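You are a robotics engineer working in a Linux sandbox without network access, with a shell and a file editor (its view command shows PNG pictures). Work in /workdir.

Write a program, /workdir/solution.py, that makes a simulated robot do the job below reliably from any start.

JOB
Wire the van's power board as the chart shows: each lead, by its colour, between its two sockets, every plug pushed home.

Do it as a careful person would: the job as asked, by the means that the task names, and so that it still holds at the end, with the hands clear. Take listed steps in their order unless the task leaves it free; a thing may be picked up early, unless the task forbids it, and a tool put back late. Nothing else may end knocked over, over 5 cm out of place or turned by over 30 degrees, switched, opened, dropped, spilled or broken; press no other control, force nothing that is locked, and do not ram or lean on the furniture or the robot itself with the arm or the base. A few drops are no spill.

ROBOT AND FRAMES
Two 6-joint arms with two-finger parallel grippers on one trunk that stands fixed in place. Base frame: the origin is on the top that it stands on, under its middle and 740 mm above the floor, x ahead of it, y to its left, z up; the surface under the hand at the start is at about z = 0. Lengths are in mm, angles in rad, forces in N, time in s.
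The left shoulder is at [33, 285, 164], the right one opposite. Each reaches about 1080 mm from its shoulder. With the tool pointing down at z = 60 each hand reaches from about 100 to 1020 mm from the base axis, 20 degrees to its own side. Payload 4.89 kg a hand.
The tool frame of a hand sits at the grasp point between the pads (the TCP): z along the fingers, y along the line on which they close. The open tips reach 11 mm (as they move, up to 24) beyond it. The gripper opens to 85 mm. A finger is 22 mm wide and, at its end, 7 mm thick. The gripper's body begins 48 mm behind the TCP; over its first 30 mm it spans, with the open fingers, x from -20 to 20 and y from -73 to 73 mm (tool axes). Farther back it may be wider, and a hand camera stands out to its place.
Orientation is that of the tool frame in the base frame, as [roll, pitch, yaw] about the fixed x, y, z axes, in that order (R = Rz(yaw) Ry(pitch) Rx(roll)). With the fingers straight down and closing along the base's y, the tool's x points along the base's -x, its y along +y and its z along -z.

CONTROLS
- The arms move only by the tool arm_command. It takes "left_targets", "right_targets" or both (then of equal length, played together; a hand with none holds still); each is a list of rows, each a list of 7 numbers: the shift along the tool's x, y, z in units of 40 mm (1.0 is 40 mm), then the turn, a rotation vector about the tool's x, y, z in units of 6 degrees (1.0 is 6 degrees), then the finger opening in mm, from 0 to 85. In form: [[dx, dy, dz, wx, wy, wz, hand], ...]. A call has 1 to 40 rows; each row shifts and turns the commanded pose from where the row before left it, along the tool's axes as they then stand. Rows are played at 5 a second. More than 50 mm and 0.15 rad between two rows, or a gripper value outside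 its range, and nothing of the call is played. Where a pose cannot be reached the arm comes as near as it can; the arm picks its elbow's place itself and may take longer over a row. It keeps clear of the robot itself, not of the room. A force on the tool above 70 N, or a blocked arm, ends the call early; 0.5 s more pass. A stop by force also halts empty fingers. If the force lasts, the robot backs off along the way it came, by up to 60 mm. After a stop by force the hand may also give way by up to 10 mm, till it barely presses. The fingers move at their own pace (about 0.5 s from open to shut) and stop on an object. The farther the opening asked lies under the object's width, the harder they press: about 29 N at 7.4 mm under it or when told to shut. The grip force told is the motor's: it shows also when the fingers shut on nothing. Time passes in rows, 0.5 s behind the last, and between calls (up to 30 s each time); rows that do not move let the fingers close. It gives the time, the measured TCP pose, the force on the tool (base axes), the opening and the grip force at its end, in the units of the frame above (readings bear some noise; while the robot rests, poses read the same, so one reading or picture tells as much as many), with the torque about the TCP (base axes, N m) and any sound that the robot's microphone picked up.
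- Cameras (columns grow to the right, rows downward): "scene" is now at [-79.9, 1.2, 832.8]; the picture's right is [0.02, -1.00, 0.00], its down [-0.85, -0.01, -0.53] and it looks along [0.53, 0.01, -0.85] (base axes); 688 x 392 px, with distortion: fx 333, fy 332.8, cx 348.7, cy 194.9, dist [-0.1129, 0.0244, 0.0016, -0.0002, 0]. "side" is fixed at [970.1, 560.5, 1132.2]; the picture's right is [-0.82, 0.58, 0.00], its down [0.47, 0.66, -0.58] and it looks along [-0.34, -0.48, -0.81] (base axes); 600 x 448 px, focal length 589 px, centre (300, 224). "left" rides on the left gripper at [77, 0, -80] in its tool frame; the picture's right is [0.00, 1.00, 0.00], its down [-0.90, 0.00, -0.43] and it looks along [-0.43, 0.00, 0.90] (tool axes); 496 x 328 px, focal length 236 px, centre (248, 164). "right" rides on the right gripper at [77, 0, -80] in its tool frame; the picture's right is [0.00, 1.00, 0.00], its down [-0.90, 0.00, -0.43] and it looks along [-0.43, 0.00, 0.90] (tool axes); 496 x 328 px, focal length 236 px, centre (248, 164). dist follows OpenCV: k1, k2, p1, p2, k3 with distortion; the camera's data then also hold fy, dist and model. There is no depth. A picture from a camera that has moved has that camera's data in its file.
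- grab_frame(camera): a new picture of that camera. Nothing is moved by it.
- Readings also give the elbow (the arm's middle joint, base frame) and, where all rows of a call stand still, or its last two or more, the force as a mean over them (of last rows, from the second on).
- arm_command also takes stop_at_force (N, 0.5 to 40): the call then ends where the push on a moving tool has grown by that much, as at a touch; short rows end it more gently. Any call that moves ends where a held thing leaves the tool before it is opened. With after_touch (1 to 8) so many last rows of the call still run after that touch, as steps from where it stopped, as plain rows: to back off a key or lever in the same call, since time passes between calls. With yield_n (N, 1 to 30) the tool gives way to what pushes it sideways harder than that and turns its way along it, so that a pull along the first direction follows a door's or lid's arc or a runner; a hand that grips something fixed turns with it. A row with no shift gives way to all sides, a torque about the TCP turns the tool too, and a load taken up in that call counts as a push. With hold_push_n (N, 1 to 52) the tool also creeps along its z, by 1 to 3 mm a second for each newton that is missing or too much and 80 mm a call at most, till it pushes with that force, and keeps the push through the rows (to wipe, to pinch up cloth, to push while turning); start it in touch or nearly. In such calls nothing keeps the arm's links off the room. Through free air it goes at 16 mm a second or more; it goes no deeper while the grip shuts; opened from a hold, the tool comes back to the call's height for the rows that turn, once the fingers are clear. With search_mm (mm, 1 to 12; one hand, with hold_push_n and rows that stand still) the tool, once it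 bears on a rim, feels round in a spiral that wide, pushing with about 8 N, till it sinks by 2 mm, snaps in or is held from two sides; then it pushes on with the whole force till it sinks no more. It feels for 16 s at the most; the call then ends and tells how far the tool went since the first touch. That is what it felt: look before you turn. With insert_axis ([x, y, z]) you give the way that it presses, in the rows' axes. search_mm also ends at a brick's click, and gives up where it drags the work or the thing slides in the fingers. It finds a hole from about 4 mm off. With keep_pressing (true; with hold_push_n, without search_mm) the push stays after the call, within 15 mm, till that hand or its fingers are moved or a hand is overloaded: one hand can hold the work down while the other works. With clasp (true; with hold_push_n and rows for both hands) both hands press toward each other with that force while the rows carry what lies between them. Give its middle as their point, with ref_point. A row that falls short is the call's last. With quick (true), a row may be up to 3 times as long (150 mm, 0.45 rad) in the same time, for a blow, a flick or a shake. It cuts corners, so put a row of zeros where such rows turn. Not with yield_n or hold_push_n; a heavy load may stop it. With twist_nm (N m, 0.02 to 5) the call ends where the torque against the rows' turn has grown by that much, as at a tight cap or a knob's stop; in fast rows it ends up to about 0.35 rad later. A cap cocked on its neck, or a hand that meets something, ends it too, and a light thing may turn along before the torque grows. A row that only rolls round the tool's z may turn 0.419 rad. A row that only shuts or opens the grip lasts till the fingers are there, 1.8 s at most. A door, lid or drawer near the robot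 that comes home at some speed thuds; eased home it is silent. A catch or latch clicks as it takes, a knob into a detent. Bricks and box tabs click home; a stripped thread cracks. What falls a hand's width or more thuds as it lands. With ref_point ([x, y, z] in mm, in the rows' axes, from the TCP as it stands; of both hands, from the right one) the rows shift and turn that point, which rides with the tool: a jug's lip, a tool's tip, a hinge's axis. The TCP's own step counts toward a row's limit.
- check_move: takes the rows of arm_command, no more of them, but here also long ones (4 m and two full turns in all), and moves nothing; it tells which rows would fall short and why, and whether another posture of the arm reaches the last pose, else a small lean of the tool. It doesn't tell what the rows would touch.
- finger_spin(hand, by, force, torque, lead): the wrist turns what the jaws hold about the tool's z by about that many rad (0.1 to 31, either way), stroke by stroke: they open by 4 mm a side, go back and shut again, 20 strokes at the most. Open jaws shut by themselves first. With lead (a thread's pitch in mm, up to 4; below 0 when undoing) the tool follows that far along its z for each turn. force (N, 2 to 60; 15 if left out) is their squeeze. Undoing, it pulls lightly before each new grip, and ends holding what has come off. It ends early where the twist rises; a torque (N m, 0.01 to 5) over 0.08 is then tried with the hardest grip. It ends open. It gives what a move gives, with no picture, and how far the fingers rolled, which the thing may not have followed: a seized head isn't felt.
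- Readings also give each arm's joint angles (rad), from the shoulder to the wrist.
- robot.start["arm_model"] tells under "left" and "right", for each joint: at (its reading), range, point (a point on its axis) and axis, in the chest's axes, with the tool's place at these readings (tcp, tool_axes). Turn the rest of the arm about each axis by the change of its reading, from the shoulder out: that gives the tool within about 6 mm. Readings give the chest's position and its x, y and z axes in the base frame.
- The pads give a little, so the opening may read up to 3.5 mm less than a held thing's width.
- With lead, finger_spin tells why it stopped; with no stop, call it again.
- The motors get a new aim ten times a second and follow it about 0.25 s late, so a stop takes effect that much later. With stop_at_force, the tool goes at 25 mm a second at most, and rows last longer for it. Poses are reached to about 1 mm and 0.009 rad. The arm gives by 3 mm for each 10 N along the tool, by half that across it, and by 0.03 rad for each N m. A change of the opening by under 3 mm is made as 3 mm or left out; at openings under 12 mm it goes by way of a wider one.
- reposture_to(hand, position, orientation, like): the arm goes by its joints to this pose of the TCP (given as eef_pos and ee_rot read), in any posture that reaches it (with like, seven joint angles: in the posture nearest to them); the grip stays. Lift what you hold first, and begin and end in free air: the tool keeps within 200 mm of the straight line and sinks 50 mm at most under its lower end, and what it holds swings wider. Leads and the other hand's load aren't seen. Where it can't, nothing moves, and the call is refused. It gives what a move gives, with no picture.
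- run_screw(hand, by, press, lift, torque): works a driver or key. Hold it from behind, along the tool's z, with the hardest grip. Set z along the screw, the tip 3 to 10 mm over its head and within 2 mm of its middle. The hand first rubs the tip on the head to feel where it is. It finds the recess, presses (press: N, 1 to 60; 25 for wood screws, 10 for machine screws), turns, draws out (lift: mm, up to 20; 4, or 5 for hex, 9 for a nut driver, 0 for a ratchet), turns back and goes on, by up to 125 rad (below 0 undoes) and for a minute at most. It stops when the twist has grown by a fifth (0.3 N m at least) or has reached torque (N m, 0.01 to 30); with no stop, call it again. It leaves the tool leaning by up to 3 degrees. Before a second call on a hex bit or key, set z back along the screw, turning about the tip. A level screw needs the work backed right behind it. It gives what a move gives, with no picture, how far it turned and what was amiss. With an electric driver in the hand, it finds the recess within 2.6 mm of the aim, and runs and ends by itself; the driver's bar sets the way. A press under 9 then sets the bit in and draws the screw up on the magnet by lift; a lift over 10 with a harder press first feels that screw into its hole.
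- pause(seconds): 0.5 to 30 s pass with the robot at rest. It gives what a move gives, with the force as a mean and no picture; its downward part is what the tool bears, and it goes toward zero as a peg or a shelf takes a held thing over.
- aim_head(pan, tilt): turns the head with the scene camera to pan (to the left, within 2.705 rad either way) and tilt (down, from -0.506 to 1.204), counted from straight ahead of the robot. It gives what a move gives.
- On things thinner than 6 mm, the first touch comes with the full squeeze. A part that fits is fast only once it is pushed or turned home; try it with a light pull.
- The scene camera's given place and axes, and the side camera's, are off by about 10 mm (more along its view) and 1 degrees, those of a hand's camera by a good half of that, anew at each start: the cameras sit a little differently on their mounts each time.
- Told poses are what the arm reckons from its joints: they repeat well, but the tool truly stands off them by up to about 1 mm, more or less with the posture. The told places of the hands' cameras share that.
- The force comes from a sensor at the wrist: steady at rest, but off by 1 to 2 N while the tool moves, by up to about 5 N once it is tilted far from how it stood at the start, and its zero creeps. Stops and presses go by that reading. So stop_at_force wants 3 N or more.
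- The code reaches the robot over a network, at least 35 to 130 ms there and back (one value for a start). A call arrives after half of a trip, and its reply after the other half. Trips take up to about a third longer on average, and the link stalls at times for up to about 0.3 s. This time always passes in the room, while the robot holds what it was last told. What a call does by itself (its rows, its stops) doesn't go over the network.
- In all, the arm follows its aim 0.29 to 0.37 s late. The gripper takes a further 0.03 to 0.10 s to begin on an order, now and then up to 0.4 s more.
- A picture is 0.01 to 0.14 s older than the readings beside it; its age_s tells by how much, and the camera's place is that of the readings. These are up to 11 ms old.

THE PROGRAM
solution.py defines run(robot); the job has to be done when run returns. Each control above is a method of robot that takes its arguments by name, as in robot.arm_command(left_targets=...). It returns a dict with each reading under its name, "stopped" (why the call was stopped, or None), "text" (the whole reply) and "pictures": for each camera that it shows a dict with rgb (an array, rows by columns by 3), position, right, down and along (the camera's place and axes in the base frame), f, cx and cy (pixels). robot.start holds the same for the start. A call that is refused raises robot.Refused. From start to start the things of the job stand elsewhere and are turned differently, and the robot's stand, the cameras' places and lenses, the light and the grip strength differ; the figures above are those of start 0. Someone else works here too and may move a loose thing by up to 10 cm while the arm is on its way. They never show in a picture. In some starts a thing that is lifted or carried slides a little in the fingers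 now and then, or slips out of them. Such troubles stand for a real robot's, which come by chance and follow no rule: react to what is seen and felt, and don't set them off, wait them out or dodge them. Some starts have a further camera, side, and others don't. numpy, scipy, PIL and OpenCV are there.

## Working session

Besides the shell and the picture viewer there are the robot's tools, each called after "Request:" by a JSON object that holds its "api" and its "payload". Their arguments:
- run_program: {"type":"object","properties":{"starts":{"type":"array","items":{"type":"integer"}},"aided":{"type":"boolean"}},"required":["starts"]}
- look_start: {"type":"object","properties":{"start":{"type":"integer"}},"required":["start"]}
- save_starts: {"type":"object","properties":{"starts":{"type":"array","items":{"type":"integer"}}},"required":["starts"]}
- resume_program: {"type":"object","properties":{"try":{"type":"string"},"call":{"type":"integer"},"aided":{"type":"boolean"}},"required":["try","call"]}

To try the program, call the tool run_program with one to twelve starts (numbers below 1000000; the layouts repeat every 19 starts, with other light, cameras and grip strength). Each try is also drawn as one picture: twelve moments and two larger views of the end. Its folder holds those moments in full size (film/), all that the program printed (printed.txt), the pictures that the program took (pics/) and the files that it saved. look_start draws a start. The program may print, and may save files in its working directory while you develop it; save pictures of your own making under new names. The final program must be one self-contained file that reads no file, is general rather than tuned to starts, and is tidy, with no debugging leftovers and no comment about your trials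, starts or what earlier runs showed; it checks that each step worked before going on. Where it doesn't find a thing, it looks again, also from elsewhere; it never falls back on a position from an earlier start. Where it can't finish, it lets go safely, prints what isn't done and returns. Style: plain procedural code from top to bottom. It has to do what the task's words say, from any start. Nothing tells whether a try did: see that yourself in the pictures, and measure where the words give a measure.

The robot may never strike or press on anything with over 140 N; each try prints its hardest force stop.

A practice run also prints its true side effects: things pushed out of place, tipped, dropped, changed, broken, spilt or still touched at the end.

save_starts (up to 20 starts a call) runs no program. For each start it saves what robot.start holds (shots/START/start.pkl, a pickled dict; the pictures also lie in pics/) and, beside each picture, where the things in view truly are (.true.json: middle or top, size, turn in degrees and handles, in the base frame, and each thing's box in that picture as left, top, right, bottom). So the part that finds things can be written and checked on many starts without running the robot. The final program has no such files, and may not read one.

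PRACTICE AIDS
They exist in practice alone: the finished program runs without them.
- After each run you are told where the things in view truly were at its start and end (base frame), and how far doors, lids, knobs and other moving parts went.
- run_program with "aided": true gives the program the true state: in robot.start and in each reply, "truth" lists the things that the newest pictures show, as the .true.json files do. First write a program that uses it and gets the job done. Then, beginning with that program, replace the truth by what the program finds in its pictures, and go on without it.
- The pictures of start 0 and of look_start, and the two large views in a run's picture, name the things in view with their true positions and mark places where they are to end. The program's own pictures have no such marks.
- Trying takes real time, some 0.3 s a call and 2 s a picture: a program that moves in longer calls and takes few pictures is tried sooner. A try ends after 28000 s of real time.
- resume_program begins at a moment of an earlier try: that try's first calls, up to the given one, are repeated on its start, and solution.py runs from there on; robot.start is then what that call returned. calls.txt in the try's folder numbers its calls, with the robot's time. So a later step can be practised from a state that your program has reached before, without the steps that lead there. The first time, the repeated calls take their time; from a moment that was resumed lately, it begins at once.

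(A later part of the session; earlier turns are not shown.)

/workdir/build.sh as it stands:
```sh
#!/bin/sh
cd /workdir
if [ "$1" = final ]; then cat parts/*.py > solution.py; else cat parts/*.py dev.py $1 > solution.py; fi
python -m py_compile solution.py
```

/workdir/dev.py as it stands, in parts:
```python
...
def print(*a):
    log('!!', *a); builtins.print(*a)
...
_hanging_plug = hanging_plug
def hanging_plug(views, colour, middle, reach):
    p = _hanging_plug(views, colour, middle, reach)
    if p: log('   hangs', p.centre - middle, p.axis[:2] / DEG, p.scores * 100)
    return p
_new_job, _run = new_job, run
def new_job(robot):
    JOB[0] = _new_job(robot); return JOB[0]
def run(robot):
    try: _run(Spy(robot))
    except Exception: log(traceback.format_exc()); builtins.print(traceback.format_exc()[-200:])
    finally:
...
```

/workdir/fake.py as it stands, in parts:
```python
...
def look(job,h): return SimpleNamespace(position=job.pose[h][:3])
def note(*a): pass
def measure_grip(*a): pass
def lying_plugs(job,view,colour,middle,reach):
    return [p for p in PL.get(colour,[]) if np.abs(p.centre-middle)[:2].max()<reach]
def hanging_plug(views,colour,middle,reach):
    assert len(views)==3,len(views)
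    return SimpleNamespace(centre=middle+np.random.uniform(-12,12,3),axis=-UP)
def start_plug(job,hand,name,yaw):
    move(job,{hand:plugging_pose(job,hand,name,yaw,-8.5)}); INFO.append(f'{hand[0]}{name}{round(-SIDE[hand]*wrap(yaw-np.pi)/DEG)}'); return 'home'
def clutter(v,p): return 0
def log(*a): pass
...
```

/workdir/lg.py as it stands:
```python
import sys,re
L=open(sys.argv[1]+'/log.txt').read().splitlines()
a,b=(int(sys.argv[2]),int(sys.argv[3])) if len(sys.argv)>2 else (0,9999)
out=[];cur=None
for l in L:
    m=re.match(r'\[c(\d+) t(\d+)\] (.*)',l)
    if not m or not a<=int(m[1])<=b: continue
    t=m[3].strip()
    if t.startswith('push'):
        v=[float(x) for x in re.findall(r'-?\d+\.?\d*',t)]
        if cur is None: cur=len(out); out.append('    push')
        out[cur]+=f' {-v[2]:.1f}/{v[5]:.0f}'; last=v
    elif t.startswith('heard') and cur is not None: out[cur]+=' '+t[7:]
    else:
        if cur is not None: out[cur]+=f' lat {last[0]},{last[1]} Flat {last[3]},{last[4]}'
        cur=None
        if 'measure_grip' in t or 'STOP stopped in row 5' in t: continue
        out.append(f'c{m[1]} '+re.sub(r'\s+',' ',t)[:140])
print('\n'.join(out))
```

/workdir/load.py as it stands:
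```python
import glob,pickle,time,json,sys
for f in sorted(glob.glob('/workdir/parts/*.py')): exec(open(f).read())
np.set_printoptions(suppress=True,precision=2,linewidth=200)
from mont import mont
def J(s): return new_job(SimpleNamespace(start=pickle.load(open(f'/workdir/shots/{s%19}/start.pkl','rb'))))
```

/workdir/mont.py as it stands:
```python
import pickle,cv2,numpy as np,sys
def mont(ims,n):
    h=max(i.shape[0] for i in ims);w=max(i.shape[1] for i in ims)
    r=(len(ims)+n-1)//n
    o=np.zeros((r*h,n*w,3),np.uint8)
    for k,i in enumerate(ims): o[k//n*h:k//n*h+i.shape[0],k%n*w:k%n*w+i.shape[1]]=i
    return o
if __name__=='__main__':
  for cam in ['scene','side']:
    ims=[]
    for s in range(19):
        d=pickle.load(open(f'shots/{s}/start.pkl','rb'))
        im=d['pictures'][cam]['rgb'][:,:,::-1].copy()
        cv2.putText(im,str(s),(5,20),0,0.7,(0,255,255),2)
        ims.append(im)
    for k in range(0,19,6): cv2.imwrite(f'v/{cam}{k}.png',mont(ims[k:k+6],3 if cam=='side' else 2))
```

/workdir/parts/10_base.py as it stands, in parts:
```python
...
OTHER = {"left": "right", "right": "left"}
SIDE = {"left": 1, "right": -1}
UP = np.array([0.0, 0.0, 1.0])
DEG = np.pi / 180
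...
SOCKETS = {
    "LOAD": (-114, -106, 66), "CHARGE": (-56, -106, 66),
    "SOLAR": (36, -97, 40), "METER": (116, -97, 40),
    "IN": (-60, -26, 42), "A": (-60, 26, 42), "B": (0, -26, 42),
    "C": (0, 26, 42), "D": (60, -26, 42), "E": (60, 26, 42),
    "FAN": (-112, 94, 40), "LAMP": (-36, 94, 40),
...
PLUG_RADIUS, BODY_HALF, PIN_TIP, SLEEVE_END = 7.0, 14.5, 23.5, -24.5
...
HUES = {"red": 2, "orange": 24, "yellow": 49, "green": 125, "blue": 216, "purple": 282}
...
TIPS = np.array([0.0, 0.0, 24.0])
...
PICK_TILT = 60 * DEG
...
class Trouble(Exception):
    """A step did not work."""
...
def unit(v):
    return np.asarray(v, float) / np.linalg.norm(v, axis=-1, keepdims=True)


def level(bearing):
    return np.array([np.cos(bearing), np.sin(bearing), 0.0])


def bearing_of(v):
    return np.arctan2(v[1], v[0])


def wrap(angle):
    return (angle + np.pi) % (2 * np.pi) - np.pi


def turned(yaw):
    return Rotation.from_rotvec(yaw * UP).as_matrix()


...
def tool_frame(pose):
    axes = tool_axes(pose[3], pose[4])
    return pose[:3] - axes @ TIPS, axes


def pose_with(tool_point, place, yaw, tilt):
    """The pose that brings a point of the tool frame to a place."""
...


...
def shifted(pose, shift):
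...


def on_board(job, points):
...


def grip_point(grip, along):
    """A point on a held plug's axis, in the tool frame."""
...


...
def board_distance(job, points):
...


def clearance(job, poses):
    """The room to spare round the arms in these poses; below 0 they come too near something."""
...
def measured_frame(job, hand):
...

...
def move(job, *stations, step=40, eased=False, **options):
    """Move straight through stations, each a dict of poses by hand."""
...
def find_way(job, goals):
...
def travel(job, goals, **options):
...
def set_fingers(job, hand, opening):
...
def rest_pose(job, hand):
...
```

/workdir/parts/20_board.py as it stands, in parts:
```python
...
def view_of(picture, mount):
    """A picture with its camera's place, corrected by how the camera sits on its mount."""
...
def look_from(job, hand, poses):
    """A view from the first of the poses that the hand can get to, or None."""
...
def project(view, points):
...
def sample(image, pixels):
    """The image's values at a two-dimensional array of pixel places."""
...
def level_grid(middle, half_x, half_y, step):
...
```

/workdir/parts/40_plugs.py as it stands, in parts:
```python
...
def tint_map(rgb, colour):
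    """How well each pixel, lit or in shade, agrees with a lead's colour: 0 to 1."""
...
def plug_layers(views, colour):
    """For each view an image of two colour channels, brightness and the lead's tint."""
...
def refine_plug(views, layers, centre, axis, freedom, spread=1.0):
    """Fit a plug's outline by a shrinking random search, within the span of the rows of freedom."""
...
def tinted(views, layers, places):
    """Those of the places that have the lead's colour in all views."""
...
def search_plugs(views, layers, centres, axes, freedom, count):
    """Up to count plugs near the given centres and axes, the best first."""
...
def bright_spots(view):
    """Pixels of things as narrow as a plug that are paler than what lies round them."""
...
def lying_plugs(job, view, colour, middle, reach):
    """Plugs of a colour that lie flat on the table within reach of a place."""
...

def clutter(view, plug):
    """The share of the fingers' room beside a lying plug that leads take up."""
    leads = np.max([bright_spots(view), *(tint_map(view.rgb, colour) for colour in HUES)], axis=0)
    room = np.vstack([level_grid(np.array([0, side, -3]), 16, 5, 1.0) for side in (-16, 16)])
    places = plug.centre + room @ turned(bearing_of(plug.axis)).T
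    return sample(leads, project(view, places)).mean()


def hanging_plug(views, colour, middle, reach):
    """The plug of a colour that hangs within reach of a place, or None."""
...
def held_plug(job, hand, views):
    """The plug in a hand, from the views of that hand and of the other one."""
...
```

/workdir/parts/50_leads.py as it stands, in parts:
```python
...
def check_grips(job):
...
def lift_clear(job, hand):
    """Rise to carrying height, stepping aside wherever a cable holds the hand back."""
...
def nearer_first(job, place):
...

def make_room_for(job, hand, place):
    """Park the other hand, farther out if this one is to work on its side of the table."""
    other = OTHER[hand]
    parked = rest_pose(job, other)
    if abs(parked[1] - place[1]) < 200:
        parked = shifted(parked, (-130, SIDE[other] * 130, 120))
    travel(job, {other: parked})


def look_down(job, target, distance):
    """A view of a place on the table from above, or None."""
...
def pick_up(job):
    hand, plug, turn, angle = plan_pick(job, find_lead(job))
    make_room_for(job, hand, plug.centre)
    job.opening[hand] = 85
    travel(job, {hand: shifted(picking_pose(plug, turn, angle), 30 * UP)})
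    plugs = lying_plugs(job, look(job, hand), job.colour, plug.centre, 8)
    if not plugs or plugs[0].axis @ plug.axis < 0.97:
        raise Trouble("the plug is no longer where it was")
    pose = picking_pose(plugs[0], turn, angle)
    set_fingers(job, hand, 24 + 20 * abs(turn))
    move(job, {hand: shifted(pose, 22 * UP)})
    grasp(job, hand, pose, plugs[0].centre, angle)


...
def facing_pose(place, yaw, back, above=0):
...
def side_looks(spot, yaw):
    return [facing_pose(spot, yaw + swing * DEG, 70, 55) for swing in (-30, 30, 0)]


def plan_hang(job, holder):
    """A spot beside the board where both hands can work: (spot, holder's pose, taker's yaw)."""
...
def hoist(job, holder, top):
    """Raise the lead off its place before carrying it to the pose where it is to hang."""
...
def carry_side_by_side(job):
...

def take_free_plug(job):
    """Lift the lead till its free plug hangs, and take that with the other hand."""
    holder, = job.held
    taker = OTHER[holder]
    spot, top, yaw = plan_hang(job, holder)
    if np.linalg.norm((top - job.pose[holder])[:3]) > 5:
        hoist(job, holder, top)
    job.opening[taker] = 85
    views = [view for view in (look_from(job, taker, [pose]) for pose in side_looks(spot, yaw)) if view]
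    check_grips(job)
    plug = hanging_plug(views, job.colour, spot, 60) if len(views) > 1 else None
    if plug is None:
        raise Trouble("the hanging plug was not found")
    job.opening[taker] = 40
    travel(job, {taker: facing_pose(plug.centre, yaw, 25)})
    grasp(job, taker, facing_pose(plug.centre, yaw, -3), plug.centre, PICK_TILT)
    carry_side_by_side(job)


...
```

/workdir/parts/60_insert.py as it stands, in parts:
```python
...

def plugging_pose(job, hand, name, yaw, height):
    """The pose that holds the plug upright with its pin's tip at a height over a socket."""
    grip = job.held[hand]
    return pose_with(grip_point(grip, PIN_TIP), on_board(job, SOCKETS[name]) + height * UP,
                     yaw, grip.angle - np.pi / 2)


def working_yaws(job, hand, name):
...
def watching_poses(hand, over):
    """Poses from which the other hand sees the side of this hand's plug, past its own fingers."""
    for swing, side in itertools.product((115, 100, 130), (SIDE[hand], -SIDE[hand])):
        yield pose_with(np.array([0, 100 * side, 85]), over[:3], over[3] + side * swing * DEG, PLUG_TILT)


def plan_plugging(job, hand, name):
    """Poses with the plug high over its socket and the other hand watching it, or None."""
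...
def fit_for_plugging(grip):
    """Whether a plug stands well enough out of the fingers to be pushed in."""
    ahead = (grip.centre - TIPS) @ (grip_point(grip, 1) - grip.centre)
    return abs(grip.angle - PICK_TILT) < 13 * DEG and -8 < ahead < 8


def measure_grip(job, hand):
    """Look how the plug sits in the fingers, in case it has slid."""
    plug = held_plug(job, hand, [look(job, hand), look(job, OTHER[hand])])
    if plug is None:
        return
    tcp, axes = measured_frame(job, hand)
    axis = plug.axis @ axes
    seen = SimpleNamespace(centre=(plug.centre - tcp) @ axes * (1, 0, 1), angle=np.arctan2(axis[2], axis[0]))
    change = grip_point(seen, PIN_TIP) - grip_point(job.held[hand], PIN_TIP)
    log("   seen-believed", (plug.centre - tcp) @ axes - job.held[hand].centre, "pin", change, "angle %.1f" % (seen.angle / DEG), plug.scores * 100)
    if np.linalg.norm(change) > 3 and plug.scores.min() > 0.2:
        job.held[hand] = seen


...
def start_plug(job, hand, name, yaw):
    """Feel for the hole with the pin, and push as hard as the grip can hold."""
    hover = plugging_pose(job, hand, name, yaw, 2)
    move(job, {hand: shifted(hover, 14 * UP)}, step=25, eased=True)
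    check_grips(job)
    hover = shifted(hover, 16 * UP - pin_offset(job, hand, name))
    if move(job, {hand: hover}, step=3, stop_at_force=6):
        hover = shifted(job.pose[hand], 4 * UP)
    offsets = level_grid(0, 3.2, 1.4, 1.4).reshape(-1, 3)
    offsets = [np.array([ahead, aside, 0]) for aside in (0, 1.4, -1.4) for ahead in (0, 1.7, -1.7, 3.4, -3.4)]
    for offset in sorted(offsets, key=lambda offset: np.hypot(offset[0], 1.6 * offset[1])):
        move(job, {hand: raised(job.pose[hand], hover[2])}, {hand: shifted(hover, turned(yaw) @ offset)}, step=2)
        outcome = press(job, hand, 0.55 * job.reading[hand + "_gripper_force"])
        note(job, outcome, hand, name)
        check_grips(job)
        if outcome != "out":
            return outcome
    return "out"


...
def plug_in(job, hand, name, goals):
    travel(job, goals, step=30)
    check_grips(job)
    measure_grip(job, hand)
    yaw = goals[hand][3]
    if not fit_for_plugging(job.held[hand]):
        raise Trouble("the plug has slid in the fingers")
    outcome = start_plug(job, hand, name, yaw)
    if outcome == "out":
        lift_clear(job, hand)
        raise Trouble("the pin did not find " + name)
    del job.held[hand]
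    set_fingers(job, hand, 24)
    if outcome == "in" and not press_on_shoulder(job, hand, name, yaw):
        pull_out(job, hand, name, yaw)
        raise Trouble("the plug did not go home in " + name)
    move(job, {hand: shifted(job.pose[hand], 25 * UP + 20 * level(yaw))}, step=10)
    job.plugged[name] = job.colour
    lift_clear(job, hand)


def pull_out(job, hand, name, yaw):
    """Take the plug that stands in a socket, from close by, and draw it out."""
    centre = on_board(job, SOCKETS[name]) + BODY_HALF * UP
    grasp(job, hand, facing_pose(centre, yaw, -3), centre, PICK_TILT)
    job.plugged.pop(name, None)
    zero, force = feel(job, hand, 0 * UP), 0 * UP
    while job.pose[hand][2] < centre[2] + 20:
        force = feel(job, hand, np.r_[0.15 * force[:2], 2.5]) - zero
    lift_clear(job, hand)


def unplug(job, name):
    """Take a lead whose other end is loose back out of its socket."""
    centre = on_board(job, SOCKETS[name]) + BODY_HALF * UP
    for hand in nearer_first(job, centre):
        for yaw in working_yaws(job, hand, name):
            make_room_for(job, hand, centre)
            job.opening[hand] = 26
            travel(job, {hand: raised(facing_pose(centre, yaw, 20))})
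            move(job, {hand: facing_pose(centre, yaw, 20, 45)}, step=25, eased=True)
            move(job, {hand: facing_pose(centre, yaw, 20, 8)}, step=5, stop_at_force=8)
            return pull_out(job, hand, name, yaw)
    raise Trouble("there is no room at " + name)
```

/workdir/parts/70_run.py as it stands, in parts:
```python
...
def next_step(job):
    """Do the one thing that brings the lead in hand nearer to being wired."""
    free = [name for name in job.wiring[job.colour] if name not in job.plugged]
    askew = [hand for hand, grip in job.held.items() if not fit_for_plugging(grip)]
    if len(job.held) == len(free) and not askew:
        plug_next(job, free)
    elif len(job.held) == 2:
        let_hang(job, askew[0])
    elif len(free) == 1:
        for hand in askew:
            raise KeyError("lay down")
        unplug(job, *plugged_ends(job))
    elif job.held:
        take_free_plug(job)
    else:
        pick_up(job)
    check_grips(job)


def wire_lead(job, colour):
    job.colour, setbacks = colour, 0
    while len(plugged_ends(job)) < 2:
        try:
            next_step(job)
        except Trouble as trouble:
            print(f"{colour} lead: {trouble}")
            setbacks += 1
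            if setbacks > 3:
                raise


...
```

View /workdir/v/a.png

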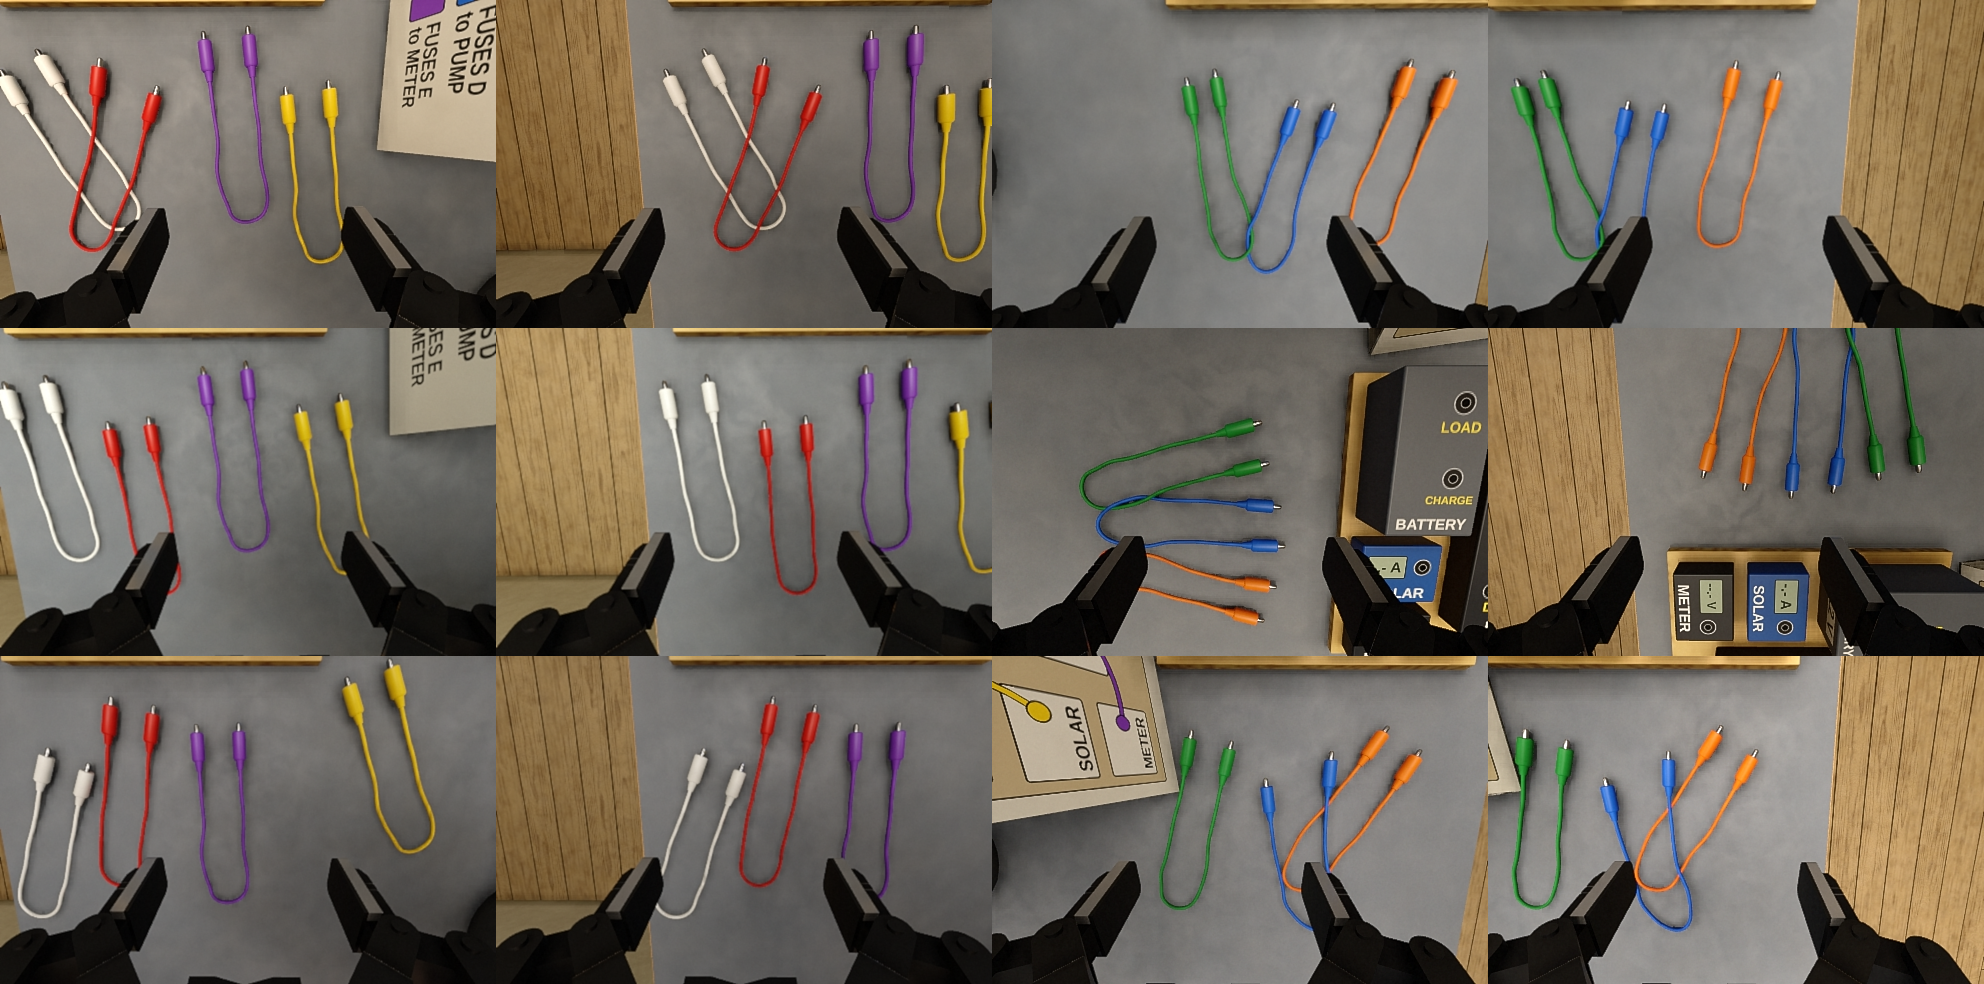

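```bash
cd /workdir && cat > t1.py <<'E'
exec(open('load.py').read())
ims=[]
def crop(r,i,x,y):
    S=pickle.load(open(f'/workdir/runs/{r}/shots.pkl','rb'))
    im=S[i]['pic']['rgb'][:,:,::-1]
    ims.append(cv2.resize(cv2.getRectSubPix(im.copy(),(100,100),(x,y)),(328,328),interpolation=cv2.INTER_CUBIC))
crop('011_start8',10,255,230);crop('011_start13',10,135,185);crop('011_start16',11,175,220)
a=np.hstack(ims);ims=[]
for r,i in (('011_start8',32),('011_start13',35)):
    ims.append(pickle.load(open(f'/workdir/runs/{r}/shots.pkl','rb'))[i]['pic']['rgb'][:,:492,::-1])
cv2.imwrite('v/a.png',np.vstack([a,np.hstack(ims)]))
E
python t1.py
```

```text
(no output)
```

View /workdir/v/a.png

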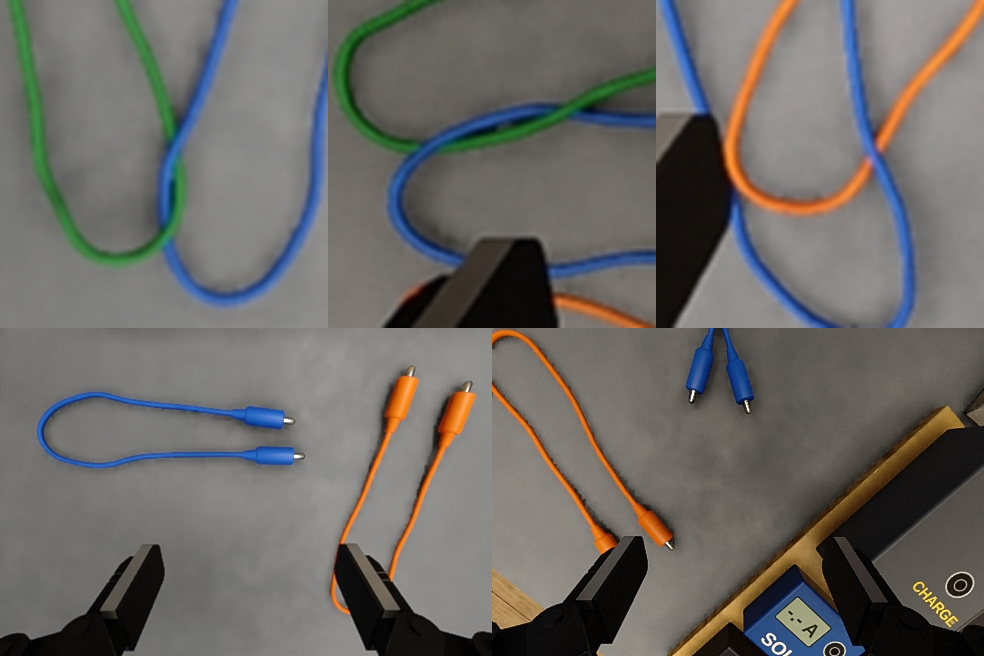

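```bash
cd /workdir; sed -n '120,123p;209,211p' runs/011_start8/calls.txt | cut -c1-300; python - <<'E'
exec(open('/workdir/load.py').read())
S=pickle.load(open('/workdir/runs/011_start8/states.pkl','rb'))
for n in (119,120,121,208,209,210): print(n,S[n]['pose']['right'],S[n]['board'])
E
python lg.py runs/011_start13 0 9999 | grep -v push | cut -c1-150 | grep -E '!!|STOP|grasp|hangs' | head -40; python lg.py runs/011_start16 0 9999 | grep -v push | cut -c1-150 | grep -E '!!|STOP|grasp|hangs' | head -40
```

```text
120 212.1 s arm_command
121 213.0 s arm_command
122 214.2 s arm_command
123 217.2 s arm_command
209 366.2 s arm_command
210 367.1 s arm_command
211 368.4 s arm_command
119 [ 356.15 -355.68   32.53    1.71    1.05] [488.78 -99.76  -0.45   0.  ]
120 [ 356.15 -355.68   10.53    1.71    1.05] [488.78 -99.76  -0.45   0.  ]
121 [ 355.03 -354.9     9.5     1.7     1.05] [488.78 -99.76  -0.45   0.  ]
208 [ 479.49 -380.55   28.5    -0.03    0.52] [488.78 -99.76  -0.45   0.  ]
209 [ 479.49 -380.55    6.5    -0.03    0.52] [488.78 -99.76  -0.45   0.  ]
210 [ 479.12 -380.68    5.67   -0.02    0.52] [488.78 -99.76  -0.45   0.  ]
c37 grasp left width 14.0 32.4 at [414.1 65.7 10.5] [-82.8 60. ]
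c47 hangs [-1.8 -2. -2.9] [-0.6 4.4] [76.7 75.5 76.1]
c50 grasp right width 14.0 32.4 at [487.3 101.4 206.8] [270. -30.]
c111 !! green lead: the plug is no longer where it was
c119 grasp right width 14.0 33.1 at [ 389.4 -427.6 4.8] [104.7 -20. ]
c128 hangs [-2.8 22.6 27. ] [-1.2 -2.1] [68.3 62.9 65.1]
c131 grasp left width 13.6 32.4 at [486.2 120. 236.8] [ 90. -30.]
c142 hangs [29.4 15.9 -2.7] [-4.6 7.1] [77.7 76.4 79.5]
c145 grasp right width 12.8 32.7 at [518.4 119.3 207. ] [270. -30.]
c199 grasp right width 13.2 33.1 at [ 434. -439.3 4.8] [ 61.9 -20. ]
c209 hangs [10.6 15.1 35.8] [0.7 1.5] [73.4 74.3 73.9]
c212 grasp left width 14.0 32.7 at [499.6 112.5 245.5] [ 90. -30.]
c223 hangs [-32.7 19.5 6.9] [1.2 3.3] [77.4 71.8 71.7]
c226 grasp right width 13.2 32.8 at [456.4 122.9 216.7] [270. -30.]
c296 STOP stopped in row 3 (left hand): the force on the tool changed by as much as was as ['f', 'grasp']
c298 grasp left width 24.4 0.1 at [313.8 96. 6.5] [-75.6 30. ]
c298 !! yellow lead: the fingers met something
c306 grasp left width 14.0 33.1 at [313.7 96. 6.5] [-75.9 30. ]
c316 hangs [-2.1 -6.8 12.5] [-1.5 4.8] [74.5 77.4 77.6]
c319 grasp right width 14.0 32.6 at [486.9 96.5 222.2] [270. -30.]
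c330 hangs [ 33.5 -43.7 -9.9] [-21.6 -17.4] [63.7 76.9 0. ]
c333 grasp left width 12.8 32.7 at [522.6 53.7 199.9] [ 90. -30.]
c645 !! yellow lead: the pin did not find SOLAR
c942 !! yellow lead: the pin did not find SOLAR
c1232 !! yellow lead: the pin did not find SOLAR
c37 grasp left width 13.9 39.0 at [418.7 198.1 10.5] [-87.8 60. ]
c47 hangs [-1.4 -0.6 -4.5] [-0.3 4.5] [77.3 75. 76.9]
c50 grasp right width 13.9 39.1 at [487.3 202.5 205.8] [270. -30.]
c103 grasp right width 13.9 38.8 at [ 405.7 -312.3 1. ] [76.7 0. ]
c112 hangs [16. 6.2 25.6] [ 0.9 -4.4] [71.8 69.3 69. ]
c115 grasp left width 13.7 38.5 at [ 507.5 -296.5 235.9] [110. -30.]
c126 hangs [-33.1 15.5 0.9] [ 7.9 14.7] [74.1 74.3 78.1]
c129 grasp right width 13.9 38.4 at [455.6 218.7 211.3] [270. -30.]
c181 grasp right width 13.7 38.5 at [ 451.2 -351.8 1. ] [98.4 0. ]
c190 hangs [ 2.7 15.3 28.1] [-1.4 -2.6] [72.9 73.6 73.2]
c193 grasp left width 13.9 39.1 at [ 494.1 -287.3 238.5] [110. -30.]
c204 hangs [22. 12. 5.8] [-15.1 4.7] [77.7 70.1 76.2]
c207 grasp right width 13.9 38.3 at [510.7 215.2 216.2] [270. -30.]
c211 !! blue lead: the plug has slid in the fingers
c221 hangs [ 7.2 4. 12.5] [-13. 24.9] [75.8 70.8 73.5]
c224 grasp right width 13.2 38.4 at [495.9 207.1 222.9] [270. -30.]
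c228 !! blue lead: the plug has slid in the fingers
c238 hangs [ 7.3 5.7 13.7] [-13.3 27.5] [74.5 68.1 73.8]
c241 grasp right width 13.2 38.8 at [496. 208.8 224.1] [270. -30.]
c245 !! blue lead: the plug has slid in the fingers
c255 hangs [ 7. 6.1 15.2] [-13.5 28.1] [76. 70.7 71.4]
c258 grasp right width 13.2 39.0 at [495.7 209.3 225.6] [270. -30.]
c262 !! blue lead: the plug has slid in the fingers
```

```bash
cd /workdir && cat > t1.py <<'E'
exec(open('load.py').read())
ims=[]
for r in ('011_start13','011_start16'):
  S=pickle.load(open(f'/workdir/runs/{r}/shots.pkl','rb'))
  for i,s in enumerate(S):
    if s['tag'].endswith('pick_up'):
        job=SimpleNamespace(**s['job']); v=view_of(s['pic'],job.mount[s['cam']]); v0=view_of(S[i-1]['pic'],job.mount[S[i-1]['cam']])
        p=job.pose[s['cam']]
        p0=min(lying_plugs(job,v0,job.colour,p,60),key=lambda q:np.linalg.norm(q.centre[:2]-p[:2]))
        q=refine_plug([v],plug_layers([v],job.colour),p0.centre,p0.axis,np.eye(3)[:2])
        q2=refine_plug([v0,v],plug_layers([v0,v],job.colour),p0.centre,p0.axis,np.eye(3)[:2])
        tr=[t['centre'] for t in s['truth'] if t['name']==job.colour+' plug' and np.linalg.norm(t['centre']-p0.centre)<10]
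        print(r,i,job.colour,round(p[4]/DEG),p0.score.round(2),q.score.round(2),q.centre-p0.centre,(wrap(bearing_of(q.axis)-bearing_of(p0.axis))/DEG).round(1),q2.scores,tr and tr[0]-p0.centre)
        if p[4]<0.1: ims.append(s['pic']['rgb'][:,:,::-1].copy())
cv2.imwrite('v/a.png',mont(ims[:3],3))
E
python t1.py
```

```text
011_start13 13 purple 60 0.75 0.75 [-0.18  0.35  0.  ] 0.2 [0.75 0.75] []
011_start13 22 green -20 0.8 0.55 [-0.19  0.29  0.  ] -0.1 [0.8  0.55] [-0.63 -0.29  0.  ]
011_start13 24 green -20 0.8 0.55 [-0.07 -0.09  0.  ] 0.3 [0.8  0.55] [-0.52 -0.51  0.  ]
011_start13 36 blue -20 0.71 0.57 [-0.64 -0.94  0.  ] -0.2 [0.71 0.57] []
011_start13 48 yellow 30 0.78 0.77 [-0.02  0.17  0.  ] 0.1 [0.78 0.77] [0.22 1.17 0.  ]
011_start13 50 yellow 30 0.77 0.77 [-0.08  0.04  0.  ] -0.1 [0.77 0.77] [0.2  1.04 0.  ]
011_start16 13 purple 60 0.75 0.75 [-0.25 -0.25  0.  ] -0.3 [0.75 0.75] []
011_start16 22 green 0 0.79 0.65 [-0.41 -0.82  0.  ] 0.6 [0.79 0.64] [-0.1  -1.52  0.  ]
011_start16 34 blue 0 0.75 0.65 [-0.08  0.35  0.  ] -0.4 [0.75 0.65] []
```

View /workdir/v/a.png

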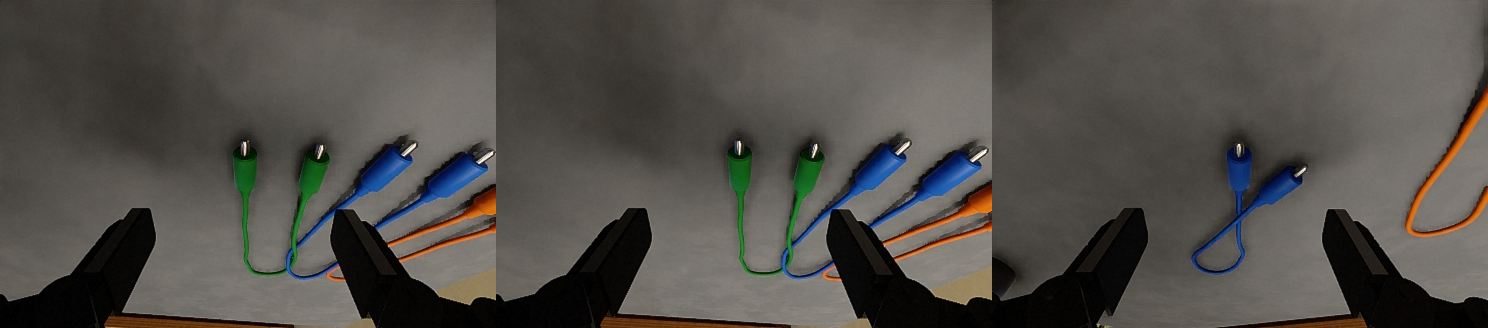

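```bash
cd /workdir && python - <<'E'
import re
def sub(f,a,b,cnt=1):
    s=open(f).read(); assert s.count(a)>=1,(f,a); open(f,'w').write(s.replace(a,b))
def fn(f,name,new):
    s=open(f).read(); m=re.search(r'^def '+name+r'\(.*?(?=^def |^# -----|\Z)',s,re.S|re.M); assert m,name
    open(f,'w').write(s[:m.start()]+(new.strip('\n')+'\n\n\n' if new else '')+s[m.end():])
open('ed.py','w').write('''import re,glob
def _f(k): return glob.glob(f'/workdir/parts/{k}*.py')[0] if isinstance(k,int) else k
def sub(f,a,b):
    f=_f(f); s=open(f).read(); assert s.count(a)==1,(f,a,s.count(a)); open(f,'w').write(s.replace(a,b))
def fn(f,name,new):
    f=_f(f); s=open(f).read(); m=re.search(r'^def '+name+r'\\(.*?(?=^def |^# -----|\\Z)',s,re.S|re.M); assert m,name
    open(f,'w').write(s[:m.start()]+(new.strip('\\n')+'\\n\\n\\n' if new else '')+s[m.end():])
''')
E
python - <<'E'
exec(open('/workdir/ed.py').read())
fn(40,'lying_plugs','''
def lying_plugs(job, view, colour, middle, reach, least=0.55):
    """Plugs of a colour that lie flat on the table within reach of a place."""
    centres = level_grid(np.r_[middle[:2], PLUG_RADIUS], reach, reach, 2.5).reshape(-1, 3)
    centres = centres[board_distance(job, centres) > 5]
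    if colour == "white":
        solid = ndimage.binary_erosion(bright_spots(view), iterations=2)
        centres = centres[ndimage.map_coordinates(solid, project(view, centres).T[::-1], order=0)]
    axes = [level(bearing) for bearing in np.arange(0, 360, 12) * DEG]
    layers = plug_layers([view], colour)
    plugs = search_plugs([view], layers, tinted([view], layers, centres), axes, np.eye(3)[:2], 4)
    return [plug for plug in plugs if plug.score > max(least, plugs[0].score - 0.1)]
''')
fn(40,'clutter','''
def clutter(view, plug):
    """The share of the fingers' room beside a lying plug that leads take up."""
    room = np.vstack([level_grid(np.array([0, side, -3]), 16, 4, 1.0) for side in (-16, 16)])
    pixels = project(view, plug.centre + room @ turned(bearing_of(plug.axis)).T)
    grey = sample(view.rgb.min(axis=2), pixels)
    tints = [sample(tint_map(view.rgb, colour), pixels) for colour in HUES]
    return np.max([grey > 1.2 * np.median(grey) + 10, *tints], axis=0).mean()
''')
fn(40,'hanging_plug','''
def hanging_plug(views, colour, middle, reach):
    """The plug of a colour that all views show hanging at one place near a middle, or None."""
    layer = level_grid(middle, reach, reach, 3.0).reshape(-1, 3)
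    centres = np.vstack([layer + height * UP for height in np.arange(-reach / 2, reach, 3.0)])
    layers = plug_layers(views, colour)
    leans = [-UP, *(unit(0.4 * level(bearing) - UP) for bearing in np.arange(0, 360, 60) * DEG)]
    plugs = search_plugs(views, layers, tinted(views, layers, centres), leans, np.eye(3), 3)
    return next((plug for plug in plugs if plug.scores.min() > 0.35), None)
''')
fn(50,'grasp','''
def grip_on(job, hand, plug):
    """How a plug lies in the plane of a hand's fingers."""
    tcp, axes = measured_frame(job, hand)
    x, _, z = plug.axis @ axes
    return SimpleNamespace(centre=(plug.centre - tcp) @ axes * (1, 0, 1),
                           angle=np.pi / 2 - np.arctan2(x, z), misses=0)


def grasp(job, hand, pose, plug):
    """Go straight to a pose and shut the fingers on the plug that is there."""
    before, opening = job.pose[hand], job.opening[hand]
    if move(job, {hand: pose}, step=10, stop_at_force=10):
        move(job, {hand: shifted(job.pose[hand], unit((before - pose)[:3]))})
    blocked = np.linalg.norm((job.pose[hand] - pose)[:3]) > 3
    if blocked or not 11.5 < set_fingers(job, hand, 0) < 15.2:
        set_fingers(job, hand, opening)
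        move(job, {hand: before}, step=10)
        raise Trouble("the fingers met something" if blocked else "the fingers missed the plug")
    job.held[hand] = grip_on(job, hand, plug)
''')
fn(50,'make_room_for','''
def make_room_for(job, hand, place):
    """Park the other hand, farther off if this one is to work on its side of the table."""
    other = OTHER[hand]
    spots = [shifted(rest_pose(job, other), (-back, SIDE[other] * out, up))
             for back, out, up in ((0, 0, 0), (130, 130, 120), (170, 80, 160), (170, 30, 200))]
    if abs(spots[0][1] - place[1]) < 200:
        spots = spots[1:] + spots[:1]
    travel(job, {other: next((spot for spot in spots if find_way(job, {other: spot})), job.pose[other])})
''')
sub(50,'job.colour, plug.centre, 8)','job.colour, plug.centre, 8, least=0.42)')
sub(50,'grasp(job, hand, pose, plugs[0].centre, angle)','grasp(job, hand, pose, plugs[0])')
fn(50,'take_free_plug','''
def backed(pose):
    return shifted(pose, 25 * level(pose[3]))


def taking_pose(job, taker, plug, yaw):
    """The pose that takes a hanging plug, which may lean, at the best angle for plugging it in."""
    options = []
    for swing, tilt in itertools.product(np.arange(-30, 31, 15) * DEG, np.arange(-63, -20, 3) * DEG):
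        pose = np.r_[plug.centre, yaw + swing, tilt]
        if all(clearance(job, {**job.pose, taker: p}) > 1 for p in (pose, backed(pose))):
            x, y, z = plug.axis @ tool_frame(pose)[1]
            options.append((abs(np.arctan2(z, x) - PICK_TILT) + 0.3 * abs(y) + 0.15 * abs(swing), pose))
    if not options:
        raise Trouble("the hanging plug is out of reach")
    return min(options, key=lambda option: option[0])[1]


def take_free_plug(job):
    """Lift the lead till its free plug hangs, and take that with the other hand."""
    holder, = job.held
    taker = OTHER[holder]
    spot, top, yaw = plan_hang(job, holder)
    if np.linalg.norm((top - job.pose[holder])[:3]) > 5:
        hoist(job, holder, top)
    job.opening[taker] = 85
    views = [view for view in (look_from(job, taker, [pose]) for pose in side_looks(spot, yaw)) if view]
    check_grips(job)
    plug = hanging_plug(views, job.colour, spot, 70) if len(views) > 1 else None
    if plug is None:
        raise Trouble("the hanging plug was not found")
    job.opening[taker] = 44
    travel(job, {taker: backed(taking_pose(job, taker, plug, yaw))})
    plug = hanging_plug([*views, look(job, taker)], job.colour, plug.centre, 6)
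    if plug is None:
        raise Trouble("the hanging plug has moved")
    grasp(job, taker, np.r_[plug.centre, job.pose[taker][3:]], plug)
    carry_side_by_side(job)
''')
sub(50,'for swing in (-30, 30, 0)]','for swing in (-30, 30)]')
fn(60,'plugging_pose','''
def plugging_pose(job, hand, name, yaw, height):
    """The pose that holds a plug upright with its pin's tip at a height over a socket."""
    grip = job.held.get(hand, SimpleNamespace(centre=TIPS, angle=PICK_TILT))
    return pose_with(grip_point(grip, PIN_TIP), on_board(job, SOCKETS[name]) + height * UP,
                     yaw, grip.angle - np.pi / 2)
''')
sub(60,'(115, 100, 130)','(100, 85, 115, 130)')
sub(60,'return abs(grip.angle - PICK_TILT) < 13 * DEG and -8 < ahead < 8','return 46 * DEG < grip.angle < 95 * DEG and -10 < ahead < 11 and grip.misses < 2')
fn(60,'measure_grip','''
def measure_grip(job, hand):
    """Look how the plug sits in the fingers, in case it has slid."""
    plug = held_plug(job, hand, [look(job, hand), look(job, OTHER[hand])])
    if plug is None or plug.score < 0.3:
        return
    grip, seen = job.held[hand], grip_on(job, hand, plug)
    change = grip_point(seen, PIN_TIP) - grip_point(grip, PIN_TIP)
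    log("   seen-believed", seen.centre - grip.centre, "pin", change, "angle %.0f>%.0f" % (grip.angle / DEG, seen.angle / DEG), plug.scores * 100)
    if np.linalg.norm(change) > 2.5 or grip.misses:
        grip.centre, grip.angle = seen.centre, seen.angle
''')
sub(60,'    offsets = level_grid(0, 3.2, 1.4, 1.4).reshape(-1, 3)\n','')
sub(60,'''    if outcome == "out":
        lift_clear(job, hand)''','''    if outcome == "out":
        job.held[hand].misses += 1
        lift_clear(job, hand)''')
sub(60,'''    grasp(job, hand, facing_pose(centre, yaw, -3), centre, PICK_TILT)''','''    grasp(job, hand, facing_pose(centre, yaw, -3), SimpleNamespace(centre=centre, axis=-UP))''')
fn(60,'unplug','''
def unplug(job, name):
    """Take a plug back out of its socket with a free hand."""
    centre = on_board(job, SOCKETS[name]) + BODY_HALF * UP
    for hand in nearer_first(job, centre):
        goals = None if hand in job.held else plan_plugging(job, hand, name)
        if goals:
            job.opening[hand], yaw = 26, goals[hand][3]
            travel(job, goals, step=30)
            move(job, {hand: facing_pose(centre, yaw, 20, 45)}, step=25, eased=True)
            move(job, {hand: facing_pose(centre, yaw, 20, 8)}, step=5, stop_at_force=8)
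            return pull_out(job, hand, name, yaw)
    raise Trouble("there is no room at " + name)
''')
sub(70,'''        for hand in askew:
            raise KeyError("lay down")
''','')
sub(70,'setbacks > 3','setbacks > 7')
E
sed -i 's/assert len(views)==3,len(views)/if reach<10: return SimpleNamespace(centre=middle,axis=-UP)/; s/def lying_plugs(job,view,colour,middle,reach):/def lying_plugs(job,view,colour,middle,reach,least=0):/' fake.py; timeout 550 python fake.py 13 16 8
```

```text
13 -150.0 pu:l60[lE60, rMETER20] gr:r-20[rC60, lPHONE60] bl:r-20[rD60, lPUMP60] ye:l30[lSOLAR60, rCHARGE60] or:l225[rA60, lLAMP60] wh:l60[rB60, lFAN60] re:l60[lIN60, rLOAD80] sim 552 234 cpu 12
16 -50.0 pu:l60[lE60, rMETER60] gr:r0[rC60, lPHONE60] bl:r0[rD60, lPUMP60] ye:l0[lSOLAR60, rCHARGE60] or:r0[rA60, lLAMP60] wh:l60[rB60, lFAN60] re:l60[lIN60, rLOAD80] sim 540 232 cpu 10
8 -100.0 pu:l60[lE60, rMETER60] gr:r60[rC60, lPHONE60] bl:r60[rD60, lPUMP60] ye:l60[lSOLAR60, rCHARGE60] or:r60[rA60, lLAMP60] wh:l60[rB60, lFAN60] re:l60[lIN60, rLOAD60] sim 477 194 cpu 8
```

```bash
cd /workdir && cat > t1.py <<'E'
exec(open('load.py').read())
for r in ('011_start8','011_start13','011_start16'):
  S=pickle.load(open(f'/workdir/runs/{r}/shots.pkl','rb'))
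  i=0;o=[];c=[]
  while i<len(S):
    s=S[i];job=SimpleNamespace(**s['job'])
    V=lambda k:view_of(S[k]['pic'],job.mount[S[k]['cam']])
    if s['tag'].endswith('find_lead'):
        v=V(i);c+=[round(float(clutter(v,p)),2) for p in lying_plugs(job,v,job.colour,v.position,200)]
    if s['tag'].endswith('take_free_plug'):
        p=S[i+2]['job']['pose'][s['cam']]; spot=p[:3]-70*level(p[3])-55*UP
        t=time.time();a=hanging_plug([V(i),V(i+1)],job.colour,spot,70);t=time.time()-t
        b=hanging_plug([V(i),V(i+1),V(i+2)],job.colour,a.centre,6) if a else None
        o.append(f'{t:.1f}s '+('none' if not a else 'moved' if not b else f'{np.linalg.norm(a.centre-b.centre):.1f}/{np.arccos(a.axis@b.axis)/DEG:.0f}'))
        i+=2
    i+=1
  print(r,o,c)
E
python t1.py; ./build.sh
```

```text
011_start8 ['0.3s 0.2/0', '0.3s 0.3/1', '0.3s 0.1/0', '0.9s moved', '0.9s 0.2/0', '0.9s 0.4/0'] [0.0, 0.0, 0.0, 0.0, 0.0, 0.0, 0.01, 0.0, 0.0, 0.0]
011_start13 ['0.3s 0.2/1', '0.3s 1.0/2', '0.3s 0.2/2', '0.4s 0.1/0', '0.7s 0.1/0', '0.3s 0.5/1', '0.4s moved'] [0.0, 0.0, 0.0, 0.0, 0.0, 0.0, 0.07, 0.01, 0.0, 0.0, 0.0, 0.0]
011_start16 ['0.3s 0.1/1', '0.3s 0.2/0', '0.3s 0.4/1', '0.3s 0.2/0', '0.5s 0.3/0', '0.5s 0.4/1', '0.5s 0.5/1', '0.5s 0.2/0'] [0.0, 0.0, 0.0, 0.0, 0.09, 0.0]
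```

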